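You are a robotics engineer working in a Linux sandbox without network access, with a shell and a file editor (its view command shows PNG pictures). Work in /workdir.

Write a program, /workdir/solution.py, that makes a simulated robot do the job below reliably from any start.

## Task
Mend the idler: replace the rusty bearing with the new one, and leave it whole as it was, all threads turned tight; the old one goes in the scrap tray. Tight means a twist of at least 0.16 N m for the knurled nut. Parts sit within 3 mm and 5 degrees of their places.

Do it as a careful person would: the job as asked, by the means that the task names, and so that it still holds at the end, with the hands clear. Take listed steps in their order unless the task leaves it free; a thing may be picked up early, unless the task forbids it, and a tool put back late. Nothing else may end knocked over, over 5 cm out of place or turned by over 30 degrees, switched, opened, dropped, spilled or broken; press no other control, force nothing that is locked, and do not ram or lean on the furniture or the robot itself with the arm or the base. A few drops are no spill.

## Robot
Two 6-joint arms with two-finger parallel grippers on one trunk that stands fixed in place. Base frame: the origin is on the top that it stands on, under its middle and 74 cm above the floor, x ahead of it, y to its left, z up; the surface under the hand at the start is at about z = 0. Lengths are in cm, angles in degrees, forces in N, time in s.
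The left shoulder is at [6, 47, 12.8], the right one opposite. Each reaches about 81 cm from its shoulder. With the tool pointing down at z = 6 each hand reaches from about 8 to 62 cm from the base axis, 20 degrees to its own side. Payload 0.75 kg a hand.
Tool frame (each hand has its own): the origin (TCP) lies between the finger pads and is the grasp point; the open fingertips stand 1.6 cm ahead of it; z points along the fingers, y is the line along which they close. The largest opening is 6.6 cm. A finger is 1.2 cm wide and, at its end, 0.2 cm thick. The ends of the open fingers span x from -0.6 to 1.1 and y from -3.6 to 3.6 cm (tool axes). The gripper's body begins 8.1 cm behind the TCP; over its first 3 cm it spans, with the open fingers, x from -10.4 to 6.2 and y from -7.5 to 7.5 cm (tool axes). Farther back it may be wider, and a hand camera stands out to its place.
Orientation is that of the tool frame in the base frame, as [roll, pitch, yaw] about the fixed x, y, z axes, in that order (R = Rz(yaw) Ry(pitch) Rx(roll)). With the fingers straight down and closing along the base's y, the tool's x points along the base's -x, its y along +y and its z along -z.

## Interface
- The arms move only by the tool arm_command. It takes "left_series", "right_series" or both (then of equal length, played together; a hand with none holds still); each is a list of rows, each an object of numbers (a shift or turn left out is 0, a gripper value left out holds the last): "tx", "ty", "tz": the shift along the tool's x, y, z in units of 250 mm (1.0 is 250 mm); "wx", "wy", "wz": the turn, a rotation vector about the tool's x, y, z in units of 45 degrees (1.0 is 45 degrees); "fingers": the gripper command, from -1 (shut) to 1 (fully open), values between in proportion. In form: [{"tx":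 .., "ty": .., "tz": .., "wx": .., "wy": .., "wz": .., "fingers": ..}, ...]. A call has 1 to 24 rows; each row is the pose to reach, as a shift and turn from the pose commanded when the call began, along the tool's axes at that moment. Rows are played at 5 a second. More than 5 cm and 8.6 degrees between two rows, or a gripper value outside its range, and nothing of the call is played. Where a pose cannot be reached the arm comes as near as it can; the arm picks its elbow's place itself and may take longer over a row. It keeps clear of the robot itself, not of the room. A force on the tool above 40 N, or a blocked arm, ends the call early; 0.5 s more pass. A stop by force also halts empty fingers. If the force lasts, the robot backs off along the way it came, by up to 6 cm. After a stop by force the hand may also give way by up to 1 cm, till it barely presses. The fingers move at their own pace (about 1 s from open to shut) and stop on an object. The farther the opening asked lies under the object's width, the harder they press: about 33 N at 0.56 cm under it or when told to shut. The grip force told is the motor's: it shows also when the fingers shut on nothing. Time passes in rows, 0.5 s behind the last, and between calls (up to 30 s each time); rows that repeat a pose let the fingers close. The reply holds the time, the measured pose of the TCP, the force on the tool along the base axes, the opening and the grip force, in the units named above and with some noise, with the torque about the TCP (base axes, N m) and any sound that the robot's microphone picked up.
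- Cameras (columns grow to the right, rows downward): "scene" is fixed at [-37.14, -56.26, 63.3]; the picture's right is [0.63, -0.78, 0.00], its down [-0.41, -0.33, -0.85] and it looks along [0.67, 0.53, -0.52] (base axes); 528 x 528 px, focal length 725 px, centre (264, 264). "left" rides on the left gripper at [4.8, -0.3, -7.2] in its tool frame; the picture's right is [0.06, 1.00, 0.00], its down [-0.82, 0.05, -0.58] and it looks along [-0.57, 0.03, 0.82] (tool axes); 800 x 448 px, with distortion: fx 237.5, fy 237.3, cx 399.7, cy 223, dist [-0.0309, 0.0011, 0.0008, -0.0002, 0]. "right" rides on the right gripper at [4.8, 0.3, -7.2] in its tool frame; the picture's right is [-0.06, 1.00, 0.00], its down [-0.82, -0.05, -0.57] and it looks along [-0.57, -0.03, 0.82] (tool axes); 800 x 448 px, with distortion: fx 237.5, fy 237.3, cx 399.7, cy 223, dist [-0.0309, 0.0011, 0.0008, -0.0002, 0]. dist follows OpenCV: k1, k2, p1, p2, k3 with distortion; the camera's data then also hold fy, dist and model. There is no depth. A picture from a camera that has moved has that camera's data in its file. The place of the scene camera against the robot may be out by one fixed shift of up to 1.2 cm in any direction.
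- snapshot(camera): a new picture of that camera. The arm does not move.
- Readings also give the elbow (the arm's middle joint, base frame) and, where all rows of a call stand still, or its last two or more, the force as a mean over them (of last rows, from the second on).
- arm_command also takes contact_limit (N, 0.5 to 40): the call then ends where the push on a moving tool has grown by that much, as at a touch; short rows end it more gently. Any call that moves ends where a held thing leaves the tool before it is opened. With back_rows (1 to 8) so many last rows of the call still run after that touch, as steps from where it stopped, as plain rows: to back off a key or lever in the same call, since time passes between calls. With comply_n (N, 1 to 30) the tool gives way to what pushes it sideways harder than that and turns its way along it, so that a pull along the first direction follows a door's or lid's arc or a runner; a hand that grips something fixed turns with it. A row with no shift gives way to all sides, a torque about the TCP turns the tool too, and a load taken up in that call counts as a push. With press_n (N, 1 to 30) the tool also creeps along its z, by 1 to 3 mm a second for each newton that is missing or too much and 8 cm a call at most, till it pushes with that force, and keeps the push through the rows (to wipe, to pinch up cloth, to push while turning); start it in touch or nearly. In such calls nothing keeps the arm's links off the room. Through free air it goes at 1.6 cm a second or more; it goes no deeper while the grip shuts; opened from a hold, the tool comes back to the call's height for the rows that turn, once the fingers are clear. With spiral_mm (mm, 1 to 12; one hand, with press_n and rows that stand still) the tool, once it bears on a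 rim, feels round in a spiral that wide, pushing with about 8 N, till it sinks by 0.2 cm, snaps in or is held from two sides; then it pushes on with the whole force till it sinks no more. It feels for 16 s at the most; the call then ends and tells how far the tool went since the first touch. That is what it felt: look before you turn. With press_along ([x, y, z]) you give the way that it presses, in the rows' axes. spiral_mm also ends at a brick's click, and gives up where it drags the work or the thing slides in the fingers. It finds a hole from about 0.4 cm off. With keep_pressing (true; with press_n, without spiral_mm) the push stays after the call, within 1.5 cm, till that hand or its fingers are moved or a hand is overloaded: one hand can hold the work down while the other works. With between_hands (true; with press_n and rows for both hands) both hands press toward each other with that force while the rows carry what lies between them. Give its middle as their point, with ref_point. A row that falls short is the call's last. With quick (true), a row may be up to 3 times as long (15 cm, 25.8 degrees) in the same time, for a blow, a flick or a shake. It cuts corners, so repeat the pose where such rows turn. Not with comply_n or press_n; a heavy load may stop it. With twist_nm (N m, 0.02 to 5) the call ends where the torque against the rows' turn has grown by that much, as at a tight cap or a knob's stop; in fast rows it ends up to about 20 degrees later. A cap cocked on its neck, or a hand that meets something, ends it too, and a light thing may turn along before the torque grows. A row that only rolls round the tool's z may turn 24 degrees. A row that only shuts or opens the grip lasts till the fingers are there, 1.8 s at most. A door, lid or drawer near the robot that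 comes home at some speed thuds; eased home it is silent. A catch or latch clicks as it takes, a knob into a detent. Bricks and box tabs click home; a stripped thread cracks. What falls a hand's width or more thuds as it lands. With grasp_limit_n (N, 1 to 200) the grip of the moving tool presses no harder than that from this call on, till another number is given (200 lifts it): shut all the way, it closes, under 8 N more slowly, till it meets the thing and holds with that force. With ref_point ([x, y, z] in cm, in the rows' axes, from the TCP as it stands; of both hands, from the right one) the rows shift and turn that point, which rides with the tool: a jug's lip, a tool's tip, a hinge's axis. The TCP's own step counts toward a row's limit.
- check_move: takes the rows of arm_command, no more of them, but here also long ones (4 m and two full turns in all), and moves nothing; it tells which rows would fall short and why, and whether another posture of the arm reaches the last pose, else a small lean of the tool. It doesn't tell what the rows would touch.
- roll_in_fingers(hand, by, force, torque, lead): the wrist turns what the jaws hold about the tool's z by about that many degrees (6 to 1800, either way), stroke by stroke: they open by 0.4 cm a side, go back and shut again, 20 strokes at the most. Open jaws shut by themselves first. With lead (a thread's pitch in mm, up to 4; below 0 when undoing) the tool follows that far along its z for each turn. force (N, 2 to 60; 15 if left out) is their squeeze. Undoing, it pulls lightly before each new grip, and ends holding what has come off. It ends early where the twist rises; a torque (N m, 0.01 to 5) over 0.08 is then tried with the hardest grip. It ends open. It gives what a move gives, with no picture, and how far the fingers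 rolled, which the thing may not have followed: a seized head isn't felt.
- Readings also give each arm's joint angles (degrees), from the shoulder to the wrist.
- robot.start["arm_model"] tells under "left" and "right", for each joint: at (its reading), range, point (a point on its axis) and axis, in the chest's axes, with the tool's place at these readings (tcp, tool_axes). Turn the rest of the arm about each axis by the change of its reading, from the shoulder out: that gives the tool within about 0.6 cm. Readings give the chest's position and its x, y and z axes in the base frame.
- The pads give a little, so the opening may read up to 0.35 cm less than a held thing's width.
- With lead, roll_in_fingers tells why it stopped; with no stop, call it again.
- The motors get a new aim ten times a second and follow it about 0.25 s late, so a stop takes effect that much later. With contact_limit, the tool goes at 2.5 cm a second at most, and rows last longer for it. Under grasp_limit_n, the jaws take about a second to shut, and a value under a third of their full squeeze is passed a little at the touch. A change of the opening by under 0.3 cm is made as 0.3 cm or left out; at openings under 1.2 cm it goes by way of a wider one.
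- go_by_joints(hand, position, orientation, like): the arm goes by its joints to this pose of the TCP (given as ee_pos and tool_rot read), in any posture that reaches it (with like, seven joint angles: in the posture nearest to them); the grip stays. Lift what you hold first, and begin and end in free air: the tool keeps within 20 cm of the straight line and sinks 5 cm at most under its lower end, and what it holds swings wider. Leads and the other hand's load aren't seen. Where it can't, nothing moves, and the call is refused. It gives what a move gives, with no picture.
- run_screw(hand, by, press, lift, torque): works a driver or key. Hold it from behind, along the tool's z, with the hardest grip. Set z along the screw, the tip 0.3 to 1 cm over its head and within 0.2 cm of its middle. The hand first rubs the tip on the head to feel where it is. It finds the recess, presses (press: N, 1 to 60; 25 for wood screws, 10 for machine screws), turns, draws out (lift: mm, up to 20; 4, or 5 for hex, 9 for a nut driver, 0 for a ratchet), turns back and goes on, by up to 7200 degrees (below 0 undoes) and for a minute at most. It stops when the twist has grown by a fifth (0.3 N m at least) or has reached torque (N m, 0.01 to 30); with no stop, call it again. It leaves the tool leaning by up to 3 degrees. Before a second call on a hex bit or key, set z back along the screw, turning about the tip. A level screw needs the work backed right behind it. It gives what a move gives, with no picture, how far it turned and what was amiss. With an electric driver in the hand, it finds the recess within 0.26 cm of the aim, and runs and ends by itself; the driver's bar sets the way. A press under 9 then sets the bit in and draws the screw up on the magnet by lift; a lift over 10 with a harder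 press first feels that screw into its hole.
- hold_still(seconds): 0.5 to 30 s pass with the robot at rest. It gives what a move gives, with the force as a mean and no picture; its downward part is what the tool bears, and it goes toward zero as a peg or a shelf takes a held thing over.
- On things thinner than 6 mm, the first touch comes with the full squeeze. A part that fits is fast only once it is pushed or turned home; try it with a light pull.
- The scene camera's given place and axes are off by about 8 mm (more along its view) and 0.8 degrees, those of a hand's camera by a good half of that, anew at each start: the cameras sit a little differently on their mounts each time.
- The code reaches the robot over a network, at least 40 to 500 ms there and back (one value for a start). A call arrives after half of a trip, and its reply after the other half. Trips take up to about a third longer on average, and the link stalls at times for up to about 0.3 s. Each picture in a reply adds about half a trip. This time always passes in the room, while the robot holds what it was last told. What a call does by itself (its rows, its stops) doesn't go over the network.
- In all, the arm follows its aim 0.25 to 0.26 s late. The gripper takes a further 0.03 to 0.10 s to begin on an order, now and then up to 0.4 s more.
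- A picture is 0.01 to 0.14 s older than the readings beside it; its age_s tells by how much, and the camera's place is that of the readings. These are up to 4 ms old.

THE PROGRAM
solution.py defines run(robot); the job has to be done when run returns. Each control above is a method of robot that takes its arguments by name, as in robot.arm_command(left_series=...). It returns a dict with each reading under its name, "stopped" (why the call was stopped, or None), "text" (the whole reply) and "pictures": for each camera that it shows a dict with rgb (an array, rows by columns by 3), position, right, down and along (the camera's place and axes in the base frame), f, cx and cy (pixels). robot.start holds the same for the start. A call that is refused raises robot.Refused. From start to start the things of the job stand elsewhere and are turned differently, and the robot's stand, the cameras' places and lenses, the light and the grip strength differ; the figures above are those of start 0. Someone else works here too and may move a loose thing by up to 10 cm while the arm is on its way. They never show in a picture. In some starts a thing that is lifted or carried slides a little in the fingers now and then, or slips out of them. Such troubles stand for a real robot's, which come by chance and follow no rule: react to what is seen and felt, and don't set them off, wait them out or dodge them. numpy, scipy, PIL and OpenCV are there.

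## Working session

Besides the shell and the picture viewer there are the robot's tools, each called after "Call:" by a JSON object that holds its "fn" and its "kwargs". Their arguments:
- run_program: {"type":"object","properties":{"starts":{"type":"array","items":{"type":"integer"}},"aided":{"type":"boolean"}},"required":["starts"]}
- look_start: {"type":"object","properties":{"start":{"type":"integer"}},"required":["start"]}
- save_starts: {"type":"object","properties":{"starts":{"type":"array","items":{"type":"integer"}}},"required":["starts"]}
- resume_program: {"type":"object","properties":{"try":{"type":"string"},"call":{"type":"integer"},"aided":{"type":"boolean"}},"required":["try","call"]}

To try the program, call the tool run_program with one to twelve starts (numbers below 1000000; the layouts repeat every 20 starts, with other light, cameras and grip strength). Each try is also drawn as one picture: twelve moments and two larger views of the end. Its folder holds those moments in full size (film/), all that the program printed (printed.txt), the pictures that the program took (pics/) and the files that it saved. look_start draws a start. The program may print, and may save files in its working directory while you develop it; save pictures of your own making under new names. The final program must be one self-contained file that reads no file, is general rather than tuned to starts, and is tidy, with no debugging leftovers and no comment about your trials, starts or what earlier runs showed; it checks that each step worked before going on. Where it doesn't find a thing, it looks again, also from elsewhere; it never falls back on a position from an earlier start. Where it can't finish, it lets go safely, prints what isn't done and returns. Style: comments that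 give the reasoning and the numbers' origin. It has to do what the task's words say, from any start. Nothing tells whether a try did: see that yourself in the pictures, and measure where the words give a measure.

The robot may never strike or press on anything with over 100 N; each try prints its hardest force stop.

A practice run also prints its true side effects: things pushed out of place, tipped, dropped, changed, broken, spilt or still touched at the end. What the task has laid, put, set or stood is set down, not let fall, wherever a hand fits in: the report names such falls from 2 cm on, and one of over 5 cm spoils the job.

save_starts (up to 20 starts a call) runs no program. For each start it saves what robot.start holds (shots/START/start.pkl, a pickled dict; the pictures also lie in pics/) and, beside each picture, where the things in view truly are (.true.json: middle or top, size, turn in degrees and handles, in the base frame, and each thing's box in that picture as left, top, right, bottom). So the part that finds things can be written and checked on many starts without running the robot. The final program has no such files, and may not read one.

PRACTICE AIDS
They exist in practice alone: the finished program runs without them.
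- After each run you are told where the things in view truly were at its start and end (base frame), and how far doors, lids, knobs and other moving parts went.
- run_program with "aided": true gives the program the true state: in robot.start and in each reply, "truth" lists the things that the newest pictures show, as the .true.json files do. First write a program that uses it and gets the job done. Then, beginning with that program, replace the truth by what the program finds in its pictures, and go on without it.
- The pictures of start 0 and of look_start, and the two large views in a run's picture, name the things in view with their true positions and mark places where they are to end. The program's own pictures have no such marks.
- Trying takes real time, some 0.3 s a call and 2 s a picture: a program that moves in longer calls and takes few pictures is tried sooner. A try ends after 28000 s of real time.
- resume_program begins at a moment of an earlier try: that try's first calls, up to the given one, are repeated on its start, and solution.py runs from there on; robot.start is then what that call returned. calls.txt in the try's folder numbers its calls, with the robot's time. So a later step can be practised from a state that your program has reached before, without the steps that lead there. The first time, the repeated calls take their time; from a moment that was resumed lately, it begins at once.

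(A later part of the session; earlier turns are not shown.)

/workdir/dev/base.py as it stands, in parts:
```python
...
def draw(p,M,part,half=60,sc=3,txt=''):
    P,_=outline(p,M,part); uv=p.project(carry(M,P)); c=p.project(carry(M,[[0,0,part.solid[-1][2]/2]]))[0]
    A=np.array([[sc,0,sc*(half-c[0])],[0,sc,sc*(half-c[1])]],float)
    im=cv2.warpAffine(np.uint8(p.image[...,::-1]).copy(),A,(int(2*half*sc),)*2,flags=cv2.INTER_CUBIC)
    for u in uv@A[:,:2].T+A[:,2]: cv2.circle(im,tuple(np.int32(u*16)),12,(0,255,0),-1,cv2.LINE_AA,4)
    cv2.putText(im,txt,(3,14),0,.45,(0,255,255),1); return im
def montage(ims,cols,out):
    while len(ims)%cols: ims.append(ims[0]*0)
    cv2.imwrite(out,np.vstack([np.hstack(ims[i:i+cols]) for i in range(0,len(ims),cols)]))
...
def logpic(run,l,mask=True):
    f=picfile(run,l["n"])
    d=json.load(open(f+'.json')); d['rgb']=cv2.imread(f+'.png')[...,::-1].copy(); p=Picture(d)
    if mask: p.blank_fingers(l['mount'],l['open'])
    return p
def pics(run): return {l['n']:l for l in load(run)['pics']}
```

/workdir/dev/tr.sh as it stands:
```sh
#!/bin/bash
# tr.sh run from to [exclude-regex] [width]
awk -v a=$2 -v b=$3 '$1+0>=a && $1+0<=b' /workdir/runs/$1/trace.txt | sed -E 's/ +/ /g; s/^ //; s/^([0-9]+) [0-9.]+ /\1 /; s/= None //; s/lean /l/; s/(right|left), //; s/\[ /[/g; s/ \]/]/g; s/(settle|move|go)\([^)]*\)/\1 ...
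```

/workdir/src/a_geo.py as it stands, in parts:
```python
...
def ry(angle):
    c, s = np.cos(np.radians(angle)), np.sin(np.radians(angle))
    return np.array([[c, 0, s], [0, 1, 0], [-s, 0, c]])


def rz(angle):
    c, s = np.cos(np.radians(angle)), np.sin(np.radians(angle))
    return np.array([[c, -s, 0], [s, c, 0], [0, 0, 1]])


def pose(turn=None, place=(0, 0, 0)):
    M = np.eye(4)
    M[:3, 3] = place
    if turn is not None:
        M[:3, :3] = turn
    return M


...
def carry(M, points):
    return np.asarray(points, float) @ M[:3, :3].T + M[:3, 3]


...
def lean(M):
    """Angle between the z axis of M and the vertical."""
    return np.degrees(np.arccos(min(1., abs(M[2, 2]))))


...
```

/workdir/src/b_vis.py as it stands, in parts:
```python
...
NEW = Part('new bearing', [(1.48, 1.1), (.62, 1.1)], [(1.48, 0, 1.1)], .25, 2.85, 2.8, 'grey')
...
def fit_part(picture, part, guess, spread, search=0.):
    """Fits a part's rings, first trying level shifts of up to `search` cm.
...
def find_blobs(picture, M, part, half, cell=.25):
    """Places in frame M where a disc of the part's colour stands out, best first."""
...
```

```bash
cd /workdir && cat dev/t18.py dev/t19.py dev/names.py; dev/tr.sh 017_start1 0 60 | head -70; python3 - <<'E'
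exec(open('/workdir/dev/base.py').read())
L=pics('017_start2')
for n in (2,30): 
    for t in L[n]['truth']: print(n,t)
E
```

```text
exec(open('dev/base.py').read())
import time
ims=[]
for s in (0,2,5,7,9,14,16,17,18,19):
    L=load(f'016_start{s}'); off=L[7]['B'][:3,3]-[*tru(L[7],'bracket')['centre'][:2],0]
    for i in (8,9,10,11):
        l=L[i]; p=pic_of(l); cam=raised(l['cam'],.25); t=tru(l,'new bearing')
        if t is None: continue
        t0=time.time()
        c=np.array([*t['centre'][:2],0])+off; F=pose(None,c+[3,2,.5])
        b=find_blobs(p,inv(cam)@F,NEW,14); res=[]
        for bb in b[:3]:
            top=carry(F,bb+[0,0,1.1])
            for tilt,az in [(0,0)]+[(28,a) for a in range(0,360,60)]:
                G=pose(rz(az)@ry(tilt),top)@pose(None,[0,0,-1.1])
                M,sh=fit_part(p,NEW,inv(cam)@G,(1,1,1,15,15,.01),.5); res.append((sh,M,tilt))
        if not res: print(s,i,'none',t['centre']); continue
        res.sort(key=lambda r:-r[0]); sh,M,_=res[0]; W=cam@M
        oth=[r[0] for r in res if norm((cam@r[1])[:3,2]-W[:3,2])>.15]
        print(s,i,len(b),'err',carry(W,[0,0,.55])-off-t['centre'],'tilt',round(lean(W),1),t['tilt'],'az',round(azimuth(W[:3,2])),'share',round(sh,2),'other',round(max(oth+[0]),2),round(time.time()-t0,1))
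        if i in (9,10): ims.append(draw(p,M,NEW,35,4,f'{s} {i}'))
montage(ims,5,'tmp/a.png')
exec(open('dev/base.py').read())
import json,time
for s in range(20):
    TR={}
    for f in glob.glob(f'shots/{s}/pics/*.true.json'):
        d=json.load(open(f)); d=d if isinstance(d,list) else d.get('things',d)
        for t in d: TR[t['name']]=t
    st=pickle.load(open(f'shots/{s}/start.pkl','rb')); p=Picture(st['pictures']['scene']); F=pose(None,[25,0,0]); out=[]; t0=time.time()
    for n,size,col in (('idler bracket',PLATE,'green'),('scrap tray',TRAY,'red'),('spares board',BOARD,'brown')):
        M,sc=find_slab(p,inv(p.told)@F,size,col,50,range(0,180,15),.5); M=F@M
        if n in TR: out.append(f"{n[-5:]} {M[:2,3]-TR[n]['centre'][:2]} {(azimuth(M[:2,0])-TR[n]['yaw']+90)%180-90:4.0f} {sc:.2f}")
        else: out.append(f'{n[-5:]} unseen {sc:.2f}')
    print(s,' | '.join(out),round(time.time()-t0,1))
for s in (0,2,5,7,9,14,16,17,18,19):
    L=load(f'016_start{s}'); out=[]
    for i,n,size,col in ((0,'spares board',BOARD,'brown'),(8,'spares board',BOARD,'brown'),(9,'spares board',BOARD,'brown'),(2,'scrap tray',TRAY,'red'),(15,'scrap tray',TRAY,'red')):
        l=L[i]; p=pic_of(l); t=tru(l,n); F=pose(None,[*t['centre'][:2],0])
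        M,sc=find_slab(p,inv(raised(l['cam'],.25))@F,size,col,30,range(0,180,10),.4); out.append(f"{i} {M[:2,3]} {(azimuth(M[:2,0])-t['yaw']+90)%180-90:3.0f} {sc:.2f}")
    print(s,' | '.join(out))
import glob,os
def picfile(run,n):
    d=f'/workdir/runs/{run}'
    fs=sorted((f for f in glob.glob(d+'/pics/*.png') if not os.path.basename(f).startswith('000')),key=lambda f:int(os.path.basename(f).split('_')[0]))
    ns=[int(l.split()[0]) for l in open(d+'/calls.txt') if 'snapshot' in l]
    return dict(zip(ns[::-1],fs[::-1]))[n][:-4]
0 ===== survey
0 spot_slab(pic, [-15.77 48.73 78.43]/47.7, (25,0), (8.00,5.20,1.65), green, 50) = ([22.81 6.17 0.]/0.0,0.59) 
0 spot_slab(pic, [-15.77 48.73 78.43]/47.7, (25,0), (6.00,4.50,2.60), red, 50) = ([34.25 -25.03 0.]/0.0,0.75) 
0 spot_slab(pic, [-15.77 48.73 78.43]/47.7, (25,0), (7.00,5.00,0.90), brown, 50) = ([34.03 -24.25 0.]/0.0,0.21) 
1 go tip [20.58 -1.62 24.18] l5.1 q5 -0 open 6.60 Mz 0.01 
2 TRUE idler bracket [21.3, 5.1, 5.5] 0 -130.0
2 TRUE new bearing [40.4, 29.0, 1.5] 0 0
2 TRUE step pulley [21.3, 5.1, 6.4] 0 0
2 TRUE flanged bush [21.3, 5.1, 8.4] 0 0
2 TRUE end washer [21.3, 5.1, 9.9] 0 0
2 TRUE knurled nut [21.3, 5.1, 10.9] 0 -130.0
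2 TRUE scrap tray [32.1, -24.5, 1.3] 0 0
2 TRUE spares board [42.7, 35.7, 0.8] 0 0
2 spot_slab(pic, [18.74 -6.38 32.52]/40.1, [22.81 6.17], (8.00,5.20,1.65), green, 30) = ([22.81 2.57 0.]/0.0,0.53) 
2 sighted True shift [-1.03 -1.6 0.18]
3 go tip [3.44 -5.58 18.5] l4.8 q5 -46 open 6.60 Mz -0.03 
4 sighted True shift [0.04 -0.23 0.02]
5 go tip [-4.13 -4. 18.48] l3.4 q5 44 open 6.60 Mz -0.01 
6 sighted True shift [-0. -0.06 -0.07]
6 < calibrate tip [-4.11 -4.02 18.4] l3.6 q5 44 open 6.60 Mz -0.01 
7 go tip [8.55 -34.04 23.86] l0.4 q5 -2 open 6.60 Mz -0.05 
8 spot_slab(pic, [27.07 -30.45 31.92]/35.7, [34.25 -25.03], (6.00,4.50,2.60), red, 30) = ([33.05 -24.43 0.]/0.0,0.93) 
9 go tip [-5.85 -23.29 26.04] l0.4 q5 -2 open 6.60 Mz -0.03 
11 go tip [7.72 -52.3 23.9] l0.3 q5 -0 open 6.60 Mz 0.01 
12 go tip [-1.52 4.29 24.02] l0.9 q5 0 open 6.60 Mz 0.04 
13 spot_slab(pic, [18.68 13.85 32.58]/36.0, [22.24 5.37], (8.00,5.20,1.65), green, 30) = ([21.34 4.47 0.]/0.0,0.50) 
13 sighted True shift [0.15 -0.04 0.04]
14 go tip [-3.84 2.38 17.63] l1.8 q5 -45 open 6.60 Mz -0.03 
15 sighted True shift [0.07 -0.1 0.1]
16 go tip [1.63 4.18 17.71] l1.8 q5 45 open 6.60 Mz 0.00 
17 sighted True shift [-0. -0.08 -0.03]
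17 < calibrate tip [1.66 4.14 17.68] l1.9 q5 45 open 6.60 Mz 0.00 
18 go tip [5.32 -8.13 26.22] l25.3 q5 1 open 6.60 Mz 0.00 
19 spot_slab(pic, [23.07 3.7 32.23]/60.7, [34.03 -24.25], (7.00,5.00,0.90), brown, 30) = ([31.65 -25.4 0.]/0.0,0.26) 
20 go tip [3.6 -8.98 26.17] l25.3 q5 0 open 6.60 Mz -0.03 
21 spot_slab(pic, [21.58 2.94 32.18]/60.7, [31.65 -25.4], (7.00,5.00,0.90), brown, 30) = ([31.68 -25.35 0.]/0.0,0.25) 
22 go tip [3.72 28.2 23.32] l0.3 q5 1 open 6.60 Mz 0.02 
23 spot_slab(pic, [20.88 35.59 31.94]/35.6, [28. 30.], (7.00,5.00,0.90), brown, 30) = ([41.8 35.4 0.]/0.0,0.62) 
24 go tip [16.58 31.95 23.48] l0.6 q5 1 open 6.60 Mz -0.01 
25 spot_slab(pic, [33.08 38.13 32.09]/35.7, [41.8 35.4], (7.00,5.00,0.90), brown, 30) = ([42.1 35.7 0.]/0.0,0.85) 
26 go tip [-4.96 12.53 25.49] l0.1 q5 1 open 6.60 Mz -0.02 
28 go tip [9.38 42.09 23.91] l0.4 q5 1 open 6.60 Mz -0.05 
29 go tip [19.89 31.36 15.34] l0.1 q5 1 open 6.60 Mz 0.03 
30 spot(pic, [36.42 37.43 23.98]/35.4, new bearing, [42.1 35.7 0.], 16) = [57.41 21.43 1.11]/57.8 
30 < search = [57.41 21.43 1.11]/57.8 tip [19.89 31.36 15.34] l0.1 q5 1 open 6.60 Mz 0.03 
31 go tip [9.37 42.08 23.88] l0.6 q5 1 open 6.60 Mz 0.06 
31 ===== spare
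31 free_place(5, [2]) = [6. 13. 0.]/0.0 
34 go tip [18.89 -10.94 16.86] l10.7 q5 -1 open 4.40 Mz 0.01 
35 spot(pic, [37.01 -9.19 24.06]/46.1, new bearing, [45.41 0.65 1.11], 16) 
35 Traceback (most recent call last):
File "solution.py", line 1381, in run
step()
~~~~^^
File "solution.py", line 1210, in bring_spare
self.pick(self.helper, NEW)
~~~~~~~~~^^^^^^^^^^^^^^^^^^
File "solution.py", line 1326, in g
try: r = f(self, *a, **k)
~^^^^^^^^^^^^^^^
File "solution.py", line 990, in pick
M = self.search(arm, part)
File "solution.py", line 1326, in g
try: r = f(self, *a, **k)
~^^^^^^^^^^^^^^^
File "solution.py", line 928, in search
raise Trouble(f'the {part.name} was not found')
<run_path>.Trouble: the new bearing was not found

2 {'name': 'idler bracket', 'centre': [19.1, -6.1, 5.5], 'size': [16.0, 10.4, 10.9], 'yaw': -112.0, 'tilt': 0, 'foot_top_z': [0.0, 10.9]}
2 {'name': 'new bearing', 'centre': [27.9, 32.7, 1.5], 'size': [3.0, 2.9, 1.1], 'yaw': 116.0, 'tilt': 0, 'foot_top_z': [0.9, 2.0]}
2 {'name': 'step pulley', 'centre': [19.1, -6.1, 6.4], 'size': [8.8, 8.4, 5.0], 'yaw': -112.0, 'tilt': 0, 'foot_top_z': [3.9, 8.9]}
2 {'name': 'end washer', 'centre': [19.1, -6.1, 9.9], 'size': [3.2, 3.0, 0.3], 'yaw': -112.0, 'tilt': 0, 'foot_top_z': [9.8, 10.1]}
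2 {'name': 'knurled nut', 'centre': [19.1, -6.1, 10.9], 'size': [2.7, 2.6, 1.5], 'yaw': -112.0, 'tilt': 0, 'foot_top_z': [10.1, 11.6]}
2 {'name': 'scrap', 'top': [23.8, -25.4, 0.4], 'size': [11.4, 8.4], 'yaw': -63.0}
2 {'name': 'scrap tray', 'centre': [23.8, -25.4, 1.3], 'size': [12.0, 9.0, 2.6], 'yaw': -63.0, 'tilt': 0, 'foot_top_z': [0.0, 2.6]}
2 {'name': 'pulley leaflet', 'centre': [45.4, 4.1, 13.3], 'size': [42.0, 19.3, 26.5], 'yaw': -94.0, 'tilt': 0, 'foot_top_z': [0.0, 26.5]}
30 {'name': 'idler bracket', 'centre': [19.1, -6.1, 5.5], 'size': [16.0, 10.4, 10.9], 'yaw': -112.0, 'tilt': 0, 'foot_top_z': [0.0, 10.9]}
30 {'name': 'new bearing', 'centre': [27.9, 32.7, 1.5], 'size': [3.0, 2.9, 1.1], 'yaw': 116.0, 'tilt': 0, 'foot_top_z': [0.9, 2.0]}
30 {'name': 'step pulley', 'centre': [19.1, -6.1, 6.4], 'size': [8.8, 8.4, 5.0], 'yaw': -112.0, 'tilt': 0, 'foot_top_z': [3.9, 8.9]}
30 {'name': 'flanged bush', 'centre': [19.1, -6.1, 8.4], 'size': [2.6, 2.5, 2.6], 'yaw': -112.0, 'tilt': 0, 'foot_top_z': [7.1, 9.7]}
30 {'name': 'end washer', 'centre': [19.1, -6.1, 9.9], 'size': [3.2, 3.0, 0.3], 'yaw': -112.0, 'tilt': 0, 'foot_top_z': [9.8, 10.1]}
30 {'name': 'knurled nut', 'centre': [19.1, -6.1, 10.9], 'size': [2.7, 2.6, 1.5], 'yaw': -112.0, 'tilt': 0, 'foot_top_z': [10.1, 11.6]}
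30 {'name': 'rusty bearing', 'centre': [19.1, -6.1, 3.4], 'size': [3.0, 2.9, 1.1], 'yaw': -112.0, 'tilt': 0, 'foot_top_z': [2.8, 3.9]}
30 {'name': 'scrap', 'top': [23.8, -25.4, 0.4], 'size': [11.4, 8.4], 'yaw': -63.0}
30 {'name': 'spares board', 'centre': [27.3, 38.4, 0.8], 'size': [14.0, 10.0, 1.5], 'yaw': -67.0, 'tilt': 0, 'foot_top_z': [0.0, 1.5]}
30 {'name': 'scrap tray', 'centre': [23.8, -25.4, 1.3], 'size': [12.0, 9.0, 2.6], 'yaw': -63.0, 'tilt': 0, 'foot_top_z': [0.0, 2.6]}
30 {'name': 'pulley leaflet', 'centre': [45.4, 4.1, 13.3], 'size': [42.0, 19.3, 26.5], 'yaw': -94.0, 'tilt': 0, 'foot_top_z': [0.0, 26.5]}
```

```bash
cd /workdir && cat > dev/t21.py <<'E'
exec(open('/workdir/dev/base.py').read())
L=pics('017_start1'); l=L[30]; p=logpic('017_start1',l); cam=l['cam']
around=pose(None,[42.1,35.7,.4]); ims=[]
for b in find_blobs(p,inv(cam)@around,NEW,16):
    place=carry(around,b); out=[]
    for axis in [np.eye(3)] + [rz(yaw) @ ry(30) for yaw in range(0, 360, 90)]:
        guess = pose(axis, place + [0, 0, 1.1]) @ pose(None, [0, 0, -1.1])
        M, share = fit_part(p, NEW, inv(cam) @ guess, (1, 1, .5, 15, 15, .01), .6)
        out.append((round(share,2),round(lean(cam@M)),round((cam@M)[2,3],1)))
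        ims.append(draw(p,M,NEW,25,4,f'{share:.2f}'))
    print(place,out)
montage(ims,5,'tmp/a.png')
E
python3 dev/t21.py
```

```text
[39.6 28.7  0.4] [(np.float64(0.97), 1, np.float64(0.8)), (np.float64(0.97), 1, np.float64(0.7)), (np.float64(0.82), 43, np.float64(0.9)), (np.float64(0.96), 2, np.float64(0.8)), (np.float64(0.43), 15, np.float64(0.5))]
[39.85 28.7   0.4 ] [(np.float64(0.97), 1, np.float64(0.8)), (np.float64(0.97), 1, np.float64(0.8)), (np.float64(0.82), 43, np.float64(0.9)), (np.float64(0.96), 2, np.float64(0.7)), (np.float64(0.43), 16, np.float64(0.5))]
[53.1  20.95  0.4 ] [(np.float64(0.23), 13, np.float64(0.3)), (np.float64(0.19), 39, np.float64(0.4)), (np.float64(0.23), 30, np.float64(0.5)), (np.float64(0.24), 34, np.float64(0.2)), (np.float64(0.28), 32, np.float64(0.4))]
[55.35 20.95  0.4 ] [(np.float64(0.2), 10, np.float64(0.5)), (np.float64(0.11), 26, np.float64(0.5)), (np.float64(0.06), 31, np.float64(0.4)), (np.float64(0.25), 40, np.float64(0.3)), (np.float64(0.99), 58, np.float64(0.7))]
[56.85 20.7   0.4 ] [(np.float64(0.19), 19, np.float64(0.4)), (np.float64(0.08), 32, np.float64(0.4)), (np.float64(0.08), 33, np.float64(0.5)), (np.float64(0.18), 33, np.float64(0.9)), (np.float64(0.99), 58, np.float64(1.1))]
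[56.85 20.95  0.4 ] [(np.float64(0.18), 18, np.float64(0.5)), (np.float64(0.14), 28, np.float64(0.8)), (np.float64(0.08), 34, np.float64(0.6)), (np.float64(0.19), 35, np.float64(1.0)), (np.float64(0.99), 58, np.float64(0.8))]
```

View /workdir/tmp/a.png

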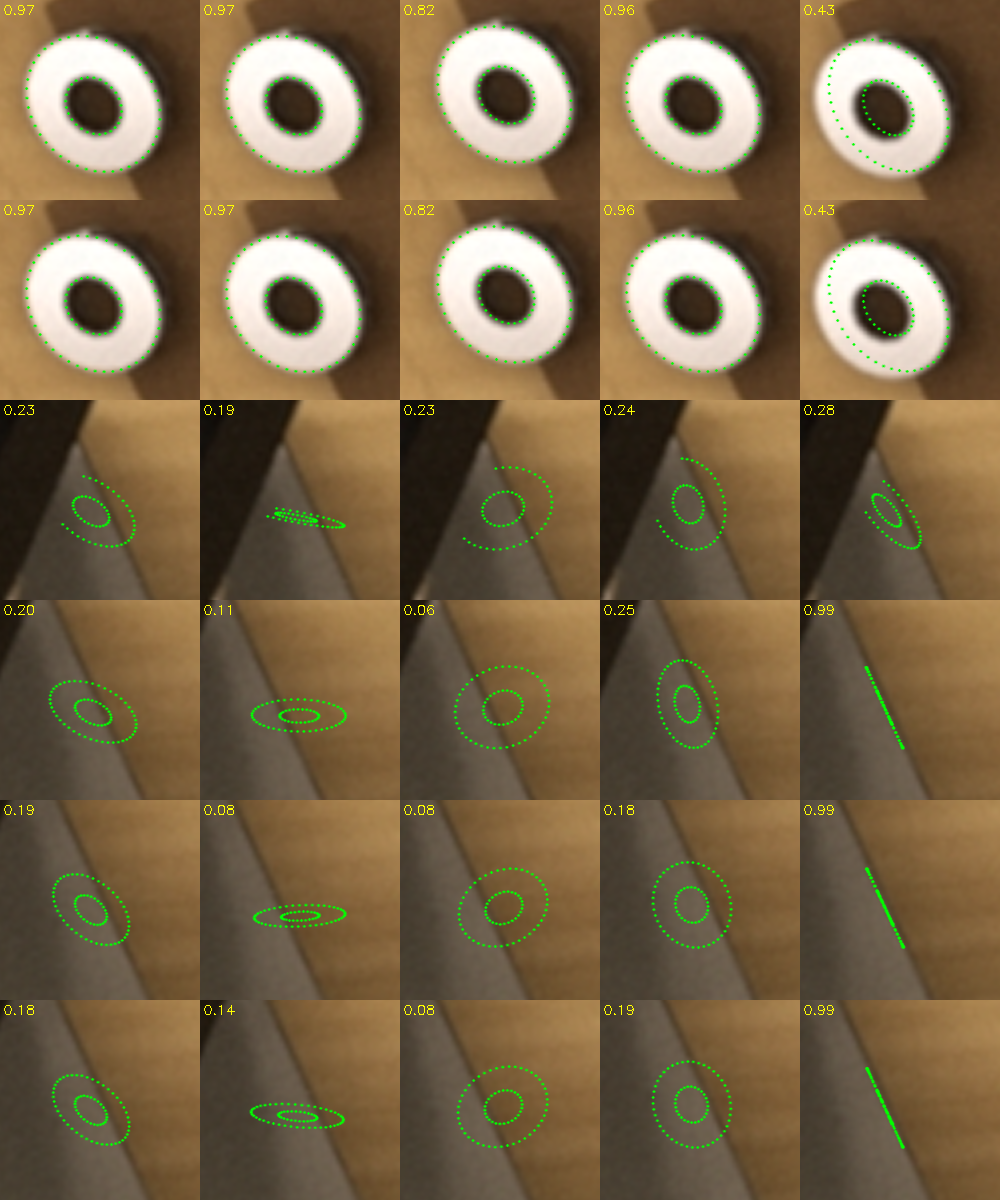

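```bash
cd /workdir && dev/tr.sh 017_start2 61 262 "settle|sighted|< regrip|TRUE (step|flan|end|scrap|spares)" 130 | head -120
```

```text
61 go tip [10.13 52.76 24.19] l0.1 q5 -1 open 3.90 Mz 0.07 
61 ===== unscrew
64 go tip [0.06 0.11 13.18] l0.4 q5 1 open 3.90 Mz 0.00 
65 TRUE new bearing [11.4, 5.7, 0.6] 0 0
68 move tip [0.23 0.03 10.82] l0.2 q5 1 open 3.90 Mz -0.03 
75 grip(nut, 200) = True tip [-0. 0.03 10.67] l0.5 q5 1 open 2.50 Mz -0.01 
75 < reach_down tip [-0. 0.03 10.67] l0.5 q5 1 open 2.50 Mz -0.01 part [-0.02 0.01 10.1]/0.5 
76 roll(-50, 3) = -49.95 tip [-0.03 0.03 10.66] l0.8 q5 -49 open 2.50 Mz -0.06 part [-0.02 0.01 10.08]/0.6 
80 roll(215.61) = 215.54 tip [-0.12 0.27 10.65] l0.7 q5 166 open 4.00 Mz 0.01 
81 TRUE knurled nut [19.1, -6.1, 10.9] 0 -61.0
81 height_on_shaft(pic, nut, 10.10) = 10.14 tip [-0.07 0.24 10.66] l0.8 q5 166 open 4.00 Mz 0.01 
86 grip(nut, 18) = True tip [0.05 0.36 10.83] l0.5 q5 166 open 2.50 Mz 0.00 part [0.05 0.4 10.26]/0.6 
87 roll(-332) = -331.44 tip [0.22 0.28 10.93] l0.5 q5 -165 open 2.50 Mz -0.07 part [0.02 -0.03 10.24]/0.5 
89 roll(331.58) = 331.01 tip [0.09 0.31 10.93] l0.4 q5 165 open 4.00 Mz 0.02 
90 TRUE knurled nut [19.1, -6.1, 11.0] 0 -89.0
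90 height_on_shaft(pic, nut, 10.25) = 10.26 tip [0.09 0.31 10.92] l0.4 q5 165 open 4.00 Mz 0.02 
92 grip(nut, 18) = True tip [0.05 0.34 10.84] l0.8 q5 165 open 2.53 Mz 0.02 part [0.02 -0.02 10.14]/0.7 
93 roll(-332) = -330.87 tip [0.2 0.28 10.91] l0.9 q5 -166 open 2.50 Mz -0.07 part [0.01 -0. 10.33]/0.9 
101 roll(330.52) = 330.20 tip [0.04 0.22 10.88] l0.7 q5 166 open 4.00 Mz 0.05 
102 TRUE knurled nut [19.1, -6.1, 11.1] 0 -122.0
102 height_on_shaft(pic, nut, 10.38) = 10.34 tip [0.01 0.23 10.9] l0.7 q5 166 open 4.00 Mz 0.05 
105 grip(nut, 18) = True tip [0.03 0.23 10.91] l0.8 q5 166 open 2.56 Mz 0.02 part [0.02 -0.11 10.34]/0.9 
106 roll(-332) = -331.56 tip [0.07 0.15 10.99] l0.6 q5 -166 open 2.53 Mz -0.12 part [-0.04 -0.05 10.42]/0.6 
109 roll(332.02) = 331.19 tip [0.09 0.59 11.02] l1.3 q5 165 open 4.03 Mz 0.06 
110 TRUE knurled nut [19.1, -6.1, 11.2] 0 -157.0
110 height_on_shaft(pic, nut, 10.46) = 10.45 tip [0.11 0.56 11.01] l1.4 q5 165 open 4.03 Mz 0.06 
114 grip(nut, 18) = True tip [0.06 0.47 11.01] l1.0 q5 165 open 2.56 Mz 0.00 part [0.05 0.24 10.44]/1.0 
115 roll(-332) = -330.93 tip [0.31 0.45 11.1] l1.3 q5 -166 open 2.50 Mz -0.02 part [0.06 0.05 10.53]/0.5 
119 roll(331.67) = 331.52 tip [0.13 0.52 11.17] l0.8 q5 166 open 4.00 Mz 0.01 
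120 TRUE knurled nut [19.1, -6.1, 11.3] 0 169.0
120 height_on_shaft(pic, nut, 10.57) = 10.57 tip [0.14 0.52 11.17] l0.7 q5 166 open 4.00 Mz 0.01 
127 grip(nut, 18) = True tip [0.05 0.17 11.16] l1.3 q5 165 open 2.59 Mz 0.00 part [0.03 -0.32 10.62]/2.0 
128 roll(-332) = -330.86 tip [0.09 0.07 11.26] l1.6 q5 -166 open 2.53 Mz -0.09 part [0.01 -0.08 10.67]/1.1 
135 roll(331.43) = 330.91 tip [0.01 0.39 11.2] l0.9 q5 165 open 4.03 Mz 0.03 
136 TRUE knurled nut [19.1, -6.1, 11.4] 0 131.0
136 height_on_shaft(pic, nut, 10.69) = 10.70 tip [-0.01 0.41 11.18] l0.9 q5 165 open 4.03 Mz 0.03 
143 grip(nut, 18) = True tip [0.03 0.26 11.25] l0.9 q5 165 open 2.56 Mz -0.02 part [0.03 0.1 10.66]/1.8 
144 roll(-332) = -331.05 tip [0.09 0.12 11.36] l0.7 q5 -166 open 2.53 Mz -0.05 part [-0.04 -0.1 10.8]/0.5 
146 nut_is_free(right) = False tip [0.1 0.12 11.37] l0.9 q5 -166 open 2.53 Mz 0.05 part [-0.03 -0.1 10.82]/0.6 
150 roll(331.26) = 331.24 tip [0.06 0.29 11.43] l0.9 q5 166 open 4.03 Mz 0.01 
151 TRUE knurled nut [19.1, -6.1, 11.6] 0 95.0
151 height_on_shaft(pic, nut, 10.81) = 10.80 tip [0.06 0.29 11.44] l1.0 q5 166 open 4.03 Mz 0.01 
152 grip(nut, 18) = True tip [0.03 0.29 11.44] l0.9 q5 166 open 2.59 Mz 0.01 part [0.03 0.03 10.88]/1.0 
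153 roll(-332) = -331.24 tip [0.17 0.24 11.46] l0.7 q5 -165 open 2.50 Mz -0.07 part [0.02 -0.01 10.82]/0.8 
155 nut_is_free(right) = False tip [0.13 0.23 11.51] l0.8 q5 -165 open 2.50 Mz 0.02 part [-0.01 -0.02 10.87]/0.9 
157 roll(330.81) = 330.60 tip [-0.01 0.23 11.14] l0.9 q5 166 open 4.00 Mz 0.07 
158 TRUE knurled nut [19.1, -6.0, 11.6] 0 58.0
158 height_on_shaft(pic, nut, 10.91) = 10.85 tip [-0.02 0.21 11.16] l0.9 q5 166 open 4.00 Mz 0.07 
162 grip(nut, 18) = True tip [0.08 0.48 11.53] l1.0 q5 165 open 2.53 Mz -0.06 part [0.06 0.2 10.88]/1.2 
163 roll(-332) = -330.54 tip [0.29 0.37 11.54] l0.9 q5 -165 open 2.53 Mz -0.05 part [0.03 -0.04 10.86]/0.3 
164 nut_is_free(right) = True tip [0.31 0.4 11.79] l0.9 q5 -166 open 2.53 Mz -0.07 part [0.05 -0.01 11.11]/0.3 
165 move tip [0.34 0.53 12.82] l0.9 q5 -166 open 2.53 Mz -0.05 part [0.08 0.12 12.14]/0.3 
166 TRUE knurled nut [19.2, -5.9, 12.9] 1 26.0
166 measure_held(right) = True tip [0.34 0.53 12.82] l0.9 q5 -166 open 2.53 Mz -0.05 part [0.05 0.07 12.08]/0.5 held [-0.55 -0. 0.
166 free_place(4.50, [1]) = [5. -15. 0.]/0.0 
168 go tip [-14.95 -8.99 3.38] l0.5 q5 30 open 2.53 Mz 0.03 part [-14.7 -8.51 2.64]/0.3 
169 move tip [-14.95 -8.96 1.68] l0.2 q5 31 open 2.53 Mz 0.04 part [-14.69 -8.48 0.95]/0.2 
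178 lower([4.74 -15.48 -0.77]/0.4) = True tip [-14.91 -8.81 0.59] l0.2 q5 31 open 2.50 Mz 0.05 part [-14.64 -8.33 -0.14]/0.6 
180 < let_go tip [-14.82 -8.61 0.58] l0.7 q5 31 open 3.52 Mz 0.05 
181 move tip [-14.79 -8.6 3.98] l0.9 q5 31 open 3.52 Mz -0.05 
181 < lay tip [-14.79 -8.6 3.98] l0.9 q5 31 open 3.52 Mz -0.05 
181 ===== stack off
183 go tip [0.06 -0.21 12.98] l0.2 q5 4 open 4.70 Mz -0.05 
184 TRUE knurled nut [4.5, -14.5, 0.8] 0 -151.0
187 move tip [-0.01 -0.05 10.67] l0.2 q5 4 open 4.70 Mz -0.01 
189 move tip [0. -0.22 8.09] l0.1 q5 4 open 4.70 Mz -0.04 
197 grip(pulley, 200) = True tip [-0.04 -0.12 8.32] l0.7 q5 4 open 3.20 Mz -0.02 part [0.17 0.39 7.6]/1.0 
197 < reach_down tip [-0.04 -0.12 8.32] l0.7 q5 4 open 3.20 Mz -0.02 part [0.03 -0.01 3.9]/0.4 
213 < slide = 12.10 tip [-0.08 -0.1 16.52] l0.6 q5 4 open 3.20 Mz -0.04 part [-0.03 0.03 12.09]/0.1 
214 measure_held(right) = True tip [-0.08 -0.1 16.52] l0.6 q5 4 open 3.20 Mz -0.04 part [-0.04 0.05 12.03]/0.2 held [-0.1 0.01 4.4
214 free_place(7, [1]) = [41. -27. 0.]/0.0 
216 go tip [21.38 -20.67 7.13] l0.7 q5 0 open 3.20 Mz 0.05 part [21.51 -20.58 2.64]/0.1 
217 move tip [21.18 -20.5 5.18] l1.0 q5 1 open 3.20 Mz 0.00 part [21.33 -20.41 0.7]/0.2 
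225 lower([40.86 -27.09 2.99]/0.8) = True tip [21.19 -20.61 4.34] l1.0 q5 1 open 3.20 Mz 0.02 part [21.34 -20.51 -0.15]/0.2 
227 < let_go tip [21.25 -20.65 4.34] l1.2 q5 1 open 4.32 Mz 0.03 
228 move tip [21.12 -20.74 7.66] l0.7 q5 1 open 4.32 Mz 0.04 
228 < lay tip [21.12 -20.74 7.66] l0.7 q5 1 open 4.32 Mz 0.04 
228 ===== pull
230 go tip [0.03 -0.1 13.01] l0.2 q5 1 open 4.32 Mz -0.04 
232 move tip [-0.14 -0.11 5.38] l0.2 q5 1 open 4.32 Mz 0.03 
234 move tip [-0.01 -0.16 3.02] l0.1 q5 1 open 4.32 Mz 0.05 
241 grip(rusty bearing, 200) = True tip [-0.05 -0.12 3.08] l0.5 q5 1 open 2.78 Mz 0.06 part [-0.05 0.02 -1.41]/0.6 
241 < reach_down tip [-0.05 -0.12 3.08] l0.5 q5 1 open 2.78 Mz 0.06 part [-0.01 0. 2.8]/0.4 
243 TRUE rusty bearing [19.1, -6.1, 4.0] 1 0
245 TRUE rusty bearing [19.1, -6.1, 4.9] 0 0
247 TRUE rusty bearing [19.1, -6.1, 5.8] 0 0
249 TRUE rusty bearing [19.1, -6.1, 6.8] 0 0
251 TRUE rusty bearing [19.1, -6.1, 7.9] 0 0
253 TRUE rusty bearing [19.1, -6.1, 9.0] 0 0
255 TRUE idler bracket [19.1, -6.1, 5.5] 0 -111.0
255 TRUE rusty bearing [19.1, -6.1, 10.8] 0 0
257 TRUE rusty bearing [19.1, -6.2, 12.2] 0 0
259 TRUE rusty bearing [19.2, -6.2, 12.2] 0 0
259 < slide = 11.62 tip [0.02 -0.18 11.89] l0.6 q5 1 open 2.78 Mz 0.03 part [0.07 -0.06 11.61]/0.3 
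260 move tip [0.02 -0.22 12.47] l0.2 q5 1 open 2.78 Mz 0.02 part [0.06 -0.1 12.2]/0.4 
261 TRUE rusty bearing [19.2, -6.2, 12.8] 0 0
261 measure_held(right) = True tip [0.02 -0.22 12.47] l0.2 q5 1 open 2.78 Mz 0.02 part [0.1 0.01 12.08]/1.2 held [-0.24 -0. 0.39]/
261 ===== scrap
```

```bash
cd /workdir && dev/tr.sh 017_start2 262 560 "settle|sighted|< regrip|TRUE (flan|scrap|spares)|grip\(nut, 18|roll\(-3" 135 | sed 's/measure_held(right)/mh/' | head -130
```

```text
263 go tip [2.31 -22.67 23.21] l0.5 q5 -1 open 2.78 Mz -0.04 part [2.46 -22.49 22.82]/0.8 
264 TRUE rusty bearing [21.7, -28.7, 23.6] 1 0
264 spot_slab(pic, [18.5 -32.51 31.93]/34.8, [24.22 -25.77], (6.00,4.50,2.60), red, 30) = ([24.09 -25.86 0.]/0.0,0.83) 
265 go tip [4.29 -19.43 3.47] l1.0 q5 1 open 2.78 Mz 0.00 part [4.44 -19.26 3.08]/0.3 
266 move tip [4.31 -19.47 1.74] l0.8 q5 1 open 2.78 Mz 0.07 part [4.47 -19.29 1.35]/0.5 
275 lower([23.94 -26.03 -0.71]/1.2) = True tip [4.35 -19.38 0.62] l0.8 q5 1 open 2.78 Mz 0.03 part [4.51 -19.21 0.22]/0.4 
277 < let_go tip [4.34 -19.35 0.61] l0.8 q5 1 open 3.87 Mz 0.08 
278 move tip [4.41 -19.42 4.01] l0.5 q5 1 open 3.87 Mz -0.05 
278 < lay tip [4.41 -19.42 4.01] l0.5 q5 1 open 3.87 Mz -0.05 
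278 ===== new on
281 go tip [-8.32 0.39 32.06] l5.9 q5 0 open 4.48 Mz -0.01 
282 spot(pic, [10.14 -11.77 40.19]/41.2, new bearing, [12. 6. 0.], 16) = [12.25 5.36 0.22]/2.5 
282 < search = [12.25 5.36 0.22]/2.5 tip [-8.32 0.39 32.06] l5.9 q5 0 open 4.48 Mz -0.01 
284 go tip [-7.88 10.85 6.6] l6.9 q5 50 open 4.48 Mz -0.03 
286 go tip [-6.57 11.48 5.25] l10.0 q5 -51 open 4.48 Mz 0.05 
287 < examine = [12.2 5.28 0.28]/0.0 tip [-6.57 11.48 5.25] l10.0 q5 -51 open 4.48 Mz 0.05 
288 go tip [-7.7 11.5 5.39] l0.6 q5 31 open 4.48 Mz 0.02 
289 move tip [-7.52 11.61 5.23] l0.2 q5 31 open 4.48 Mz 0.03 
291 move tip [-7.64 11.64 2.97] l0.1 q5 31 open 4.48 Mz 0.04 
296 move tip [-7.77 11.78 0.53] l0.2 q5 31 open 4.48 Mz 0.00 
301 grip(new bearing, 30) = True tip [-7.77 11.6 0.5] l0.4 q5 31 open 2.88 Mz 0.00 part [-7.62 11.79 0.12]/1.5 
302 move tip [-7.78 11.61 2.28] l0.4 q5 31 open 2.88 Mz -0.02 part [-7.55 11.91 1.92]/0.4 
303 TRUE new bearing [11.5, 5.7, 2.3] 0 0
303 mh = True tip [-7.78 11.61 2.28] l0.4 q5 31 open 2.88 Mz -0.02 part [-7.47 12. 1.75]/0.4 held [-0.5 -0.02 0.53]/0.
303 < pick tip [-7.78 11.61 2.28] l0.4 q5 31 open 2.88 Mz -0.02 part [-7.47 12. 1.75]/0.4 
304 go tip [-0.2 -0.55 12.46] l0.0 q5 1 open 2.88 Mz -0.05 part [-0.02 -0.08 11.93]/0.1 
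305 TRUE new bearing [19.0, -6.3, 12.6] 0 0
306 move tip [-0.1 -0.58 11.89] l0.4 q5 1 open 2.88 Mz -0.03 part [0.08 -0.11 11.35]/0.3 
307 TRUE new bearing [19.1, -6.3, 12.0] 0 0
307 measure_held(pic) = True tip [-0.12 -0.58 11.89] l0.4 q5 1 open 2.88 Mz -0.03 part [0.03 -0.17 11.45]/0.8 held [-0.44 -0.01 0.44]/1
314 TRUE new bearing [19.1, -6.1, 11.7] 1 0
314 measure_held(pic) = True tip [-0.1 -0.38 11.51] l1.1 q5 0 open 2.88 Mz -0.03 part [0.04 0.05 11.06]/3.0 held [-0.45 0. 0.45]/2.1
314 < hover tip [-0.1 -0.38 11.51] l1.1 q5 0 open 2.88 Mz -0.03 part [0.04 0.05 11.06]/3.0 
315 move tip [-0.24 -0.31 10.83] l1.7 q5 0 open 2.88 Mz -0.02 part [-0.11 0.1 10.36]/0.5 
316 TRUE new bearing [19.0, -6.0, 11.0] 2 0
316 measure_held(pic) = True tip [-0.22 -0.32 10.83] l1.7 q5 0 open 2.88 Mz -0.02 part [-0.06 0.11 10.33]/1.9 held [-0.47 -0.01 0.49]/0
323 TRUE new bearing [19.0, -6.1, 10.8] 0 0
323 measure_held(pic) = True tip [-0.25 -0.39 10.62] l0.7 q5 0 open 2.88 Mz 0.05 part [-0.09 0.05 10.14]/0.3 held [-0.47 -0.01 0.48]/0.
326 TRUE new bearing [19.1, -6.2, 10.8] 0 0
326 measure_held(pic) = True tip [-0.16 -0.42 10.62] l0.5 q5 1 open 2.88 Mz 0.04 part [0.01 0.02 10.13]/0.2 held [-0.47 -0.01 0.49]/0.5
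326 < hover tip [-0.16 -0.42 10.62] l0.5 q5 1 open 2.88 Mz 0.04 part [0.01 0.02 10.13]/0.2 
332 lower([19.54 -6.96 9.29]/0.5) = True tip [-0.18 -0.36 9.98] l0.9 q5 0 open 2.88 Mz 0.00 part [-0.01 0.09 9.5]/0.4 
334 TRUE new bearing [19.1, -6.1, 9.5] 1 0
336 TRUE new bearing [19.1, -6.1, 8.6] 1 0
338 TRUE new bearing [19.1, -6.1, 7.7] 1 0
340 TRUE new bearing [19.1, -6.1, 6.6] 1 0
342 TRUE new bearing [19.1, -6.1, 5.6] 0 0
344 TRUE new bearing [19.1, -6.1, 4.4] 0 0
346 TRUE new bearing [19.1, -6.1, 3.4] 0 0
346 < slide = 2.70 tip [-0.15 -0.42 3.19] l0.5 q5 -0 open 2.88 Mz 0.19 part [0.01 0.03 2.7]/0.2 
348 < let_go tip [-0.22 -0.25 3.18] l0.9 q5 -1 open 4.06 Mz 0.01 
349 move tip [-0.15 -0.26 12.82] l0.2 q5 -0 open 4.06 Mz -0.01 
350 ===== stack on
352 go tip [20.5 -21.69 15.3] l0.1 q5 -0 open 4.86 Mz -0.01 
353 spot(pic, [35.69 -30.17 23.98]/35.3, pulley, [41. -27. 0.], 16) = [41.05 -27. -0.11]/0.3 
353 < search = [41.05 -27. -0.11]/0.3 tip [20.5 -21.69 15.3] l0.1 q5 -0 open 4.86 Mz -0.01 
354 go tip [21.31 -20.54 9.37] l0.3 q5 1 open 4.86 Mz -0.03 
355 move tip [21.24 -20.53 9.3] l0.4 q5 0 open 4.86 Mz 0.03 
357 move tip [21.16 -20.46 6.64] l0.3 q5 1 open 4.86 Mz 0.04 
360 move tip [20.99 -20.43 4.27] l0.3 q5 1 open 4.86 Mz 0.05 
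366 grip(pulley, 30) = True tip [21.08 -20.55 4.15] l0.4 q5 1 open 3.20 Mz 0.02 part [21.5 -20.33 3.66]/0.4 
367 move tip [21.13 -20.56 5.86] l0.4 q5 1 open 3.20 Mz -0.01 part [21.32 -20.46 1.58]/0.5 
368 TRUE step pulley [40.7, -26.4, 4.2] 1 0
368 TRUE end washer [40.8, -26.3, 7.7] 1 0
368 mh = True tip [21.13 -20.56 5.86] l0.4 q5 1 open 3.20 Mz -0.01 part [21.34 -20.45 1.6]/0.5 held [-0.27 -0.01 4.25]
368 < pick tip [21.13 -20.56 5.86] l0.4 q5 1 open 3.20 Mz -0.01 part [21.34 -20.45 1.6]/0.5 
370 go tip [-0.22 -0.1 16.81] l0.7 q5 4 open 3.20 Mz -0.05 part [-0.15 0.18 12.55]/0.7 
371 TRUE step pulley [19.0, -5.9, 15.1] 1 0
371 TRUE end washer [19.0, -5.9, 18.5] 1 0
372 move tip [-0.04 -0.16 15.73] l0.4 q5 4 open 3.20 Mz 0.04 part [0.04 0.11 11.48]/0.6 
373 TRUE step pulley [19.2, -6.0, 14.0] 1 0
373 TRUE end washer [19.2, -5.9, 17.5] 1 0
373 measure_held(pic) = True tip [-0.06 -0.17 15.71] l0.4 q5 4 open 3.20 Mz 0.04 part [0.03 0.08 11.41]/0.3 held [-0.25 -0.02 4.31]/0.7
380 TRUE step pulley [19.2, -6.1, 13.8] 1 0
380 TRUE end washer [19.2, -6.0, 17.2] 1 0
380 measure_held(pic) = True tip [-0.03 -0.26 15.47] l0.5 q5 3 open 3.20 Mz -0.01 part [0.05 -0. 11.17]/0.2 held [-0.26 -0.02 4.3]/0.6
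387 TRUE step pulley [19.1, -6.1, 13.8] 1 0
387 TRUE end washer [19.1, -6.1, 17.3] 1 0
387 measure_held(pic) = True tip [-0.14 -0.32 15.51] l0.7 q5 3 open 3.20 Mz 0.02 part [-0.08 -0.08 11.17]/1.1 held [-0.22 -0.02 4.35]/1
387 < hover tip [-0.14 -0.32 15.51] l0.7 q5 3 open 3.20 Mz 0.02 part [-0.08 -0.08 11.17]/1.1 
388 move tip [-0.13 -0.2 14.32] l1.1 q5 4 open 3.20 Mz 0.00 part [-0.03 0.08 9.97]/0.4 
389 TRUE step pulley [19.1, -6.0, 12.7] 1 0
389 TRUE end washer [19.1, -6.0, 16.1] 1 0
389 measure_held(pic) = True tip [-0.12 -0.23 14.35] l1.1 q5 4 open 3.20 Mz 0.00 part [-0.02 0.05 10.04]/0.1 held [-0.23 -0.01 4.32]/1.
396 TRUE step pulley [19.1, -6.3, 12.6] 1 0
396 TRUE end washer [19.0, -6.3, 16.1] 1 0
396 measure_held(pic) = True tip [-0.16 -0.47 14.34] l1.2 q5 4 open 3.20 Mz -0.04 part [-0.03 -0.17 10.03]/0.5 held [-0.24 -0.01 4.31]/
400 TRUE step pulley [19.1, -6.1, 12.9] 0 0
400 TRUE end washer [19.1, -6.1, 16.3] 0 0
400 measure_held(pic) = True tip [-0.09 -0.29 14.6] l0.6 q5 4 open 3.20 Mz -0.01 part [0.02 -0.04 10.26]/0.8 held [-0.22 -0.01 4.34]/1.
400 < hover tip [-0.09 -0.29 14.6] l0.6 q5 4 open 3.20 Mz -0.01 part [0.02 -0.04 10.26]/0.8 
407 lower([19.58 -6.8 13.13]/1.4) = True tip [-0.11 -0.28 13.83] l1.4 q5 4 open 3.20 Mz 0.04 part [0.01 0.02 9.49]/0.0 
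409 TRUE step pulley [19.1, -6.1, 11.1] 1 0
409 TRUE end washer [19.1, -6.1, 14.5] 1 0
411 TRUE step pulley [19.1, -6.1, 10.1] 0 0
411 TRUE end washer [19.1, -6.1, 13.5] 0 0
413 TRUE step pulley [19.1, -6.1, 9.0] 0 0
413 TRUE end washer [19.1, -6.1, 12.5] 0 0
415 TRUE step pulley [19.1, -6.1, 7.9] 0 0
415 TRUE end washer [19.1, -6.1, 11.3] 0 0
417 TRUE step pulley [19.1, -6.1, 6.7] 1 0
417 TRUE end washer [19.1, -6.1, 10.2] 1 0
419 TRUE step pulley [19.1, -6.1, 6.4] 0 0
419 TRUE end washer [19.1, -6.1, 9.9] 0 0
421 < slide = 3.83 tip [-0.09 -0.23 8.16] l1.6 q5 4 open 3.20 Mz 0.02 part [0.02 0.09 3.83]/0.2 
423 < let_go tip [-0.03 -0.18 8.16] l1.7 q5 4 open 4.51 Mz 0.00 
424 move tip [-0.14 -0.16 13.2] l0.4 q5 5 open 4.51 Mz 0.00 
425 ===== nut on
427 go tip [-14.08 -9.56 15.26] l0.3 q5 0 open 4.10 Mz 0.04 
428 TRUE rusty bearing [23.8, -25.4, 1.0] 0 0
428 spot(pic, [5.14 -20.91 23.96]/35.0, nut, [5. -15. 0.], 16) = [5.12 -14.76 -0.09]/1.7 
428 < search = [5.12 -14.76 -0.09]/1.7 tip [-14.08 -9.56 15.26] l0.3 q5 0 open 4.10 Mz 0.04 
429 go tip [-14.65 -9.09 5.54] l10.9 q5 57 open 4.10 Mz -0.07 
432 go tip [-13.65 -8.52 5.22] l9.8 q5 -56 open 4.10 Mz 0.08 
433 < examine = [4.98 -14.82 -0.04]/0.0 tip [-13.65 -8.52 5.22] l9.8 q5 -56 open 4.10 Mz 0.08 
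434 go tip [-14.76 -8.45 5.6] l0.5 q5 31 open 4.10 Mz -0.01 
435 move tip [-14.84 -8.6 5.61] l0.2 q5 31 open 4.10 Mz 0.02 
437 move tip [-14.79 -8.66 2.99] l0.3 q5 30 open 4.10 Mz 0.03 
442 move tip [-14.8 -8.59 0.57] l0.3 q5 31 open 4.10 Mz -0.01 
444 grip(nut, 30) = True tip [-14.8 -8.59 0.57] l0.3 q5 31 open 2.50 Mz 0.00 part [-14.67 -8.39 -3.77]/1.2 
445 move tip [-14.81 -8.53 2.43] l0.3 q5 31 open 2.50 Mz -0.04 part [-14.67 -8.28 1.86]/0.2 
446 TRUE knurled nut [4.5, -14.5, 2.6] 0 -151.0
446 mh = True tip [-14.81 -8.53 2.43] l0.3 q5 31 open 2.50 Mz -0.04 part [-14.67 -8.28 1.87]/0.1 held [-0.28 -0. 0.56]
446 < pick tip [-14.81 -8.53 2.43] l0.3 q5 31 open 2.50 Mz -0.04 part [-14.67 -8.28 1.87]/0.1 
448 go tip [0.25 0.09 12.47] l0.1 q5 -159 open 2.50 Mz 0.00 part [0.07 -0.13 11.91]/0.1 
449 TRUE knurled nut [19.2, -6.2, 12.7] 0 18.0
450 measure_held(pic) = True tip [0.29 0.12 12.48] l0.2 q5 -159 open 2.50 Mz 0.00 part [0.09 -0.12 11.9]/0.8 held [-0.31 -0.01 0.58]/0.
457 TRUE knurled nut [19.0, -6.0, 12.1] 1 18.0
457 measure_held(pic) = True tip [0.06 0.26 11.95] l0.9 q5 -160 open 2.50 Mz -0.02 part [-0.14 0.03 11.38]/1.2 held [-0.31 -0. 0.57]/1.
464 TRUE knurled nut [19.1, -6.0, 12.2] 1 18.0
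```

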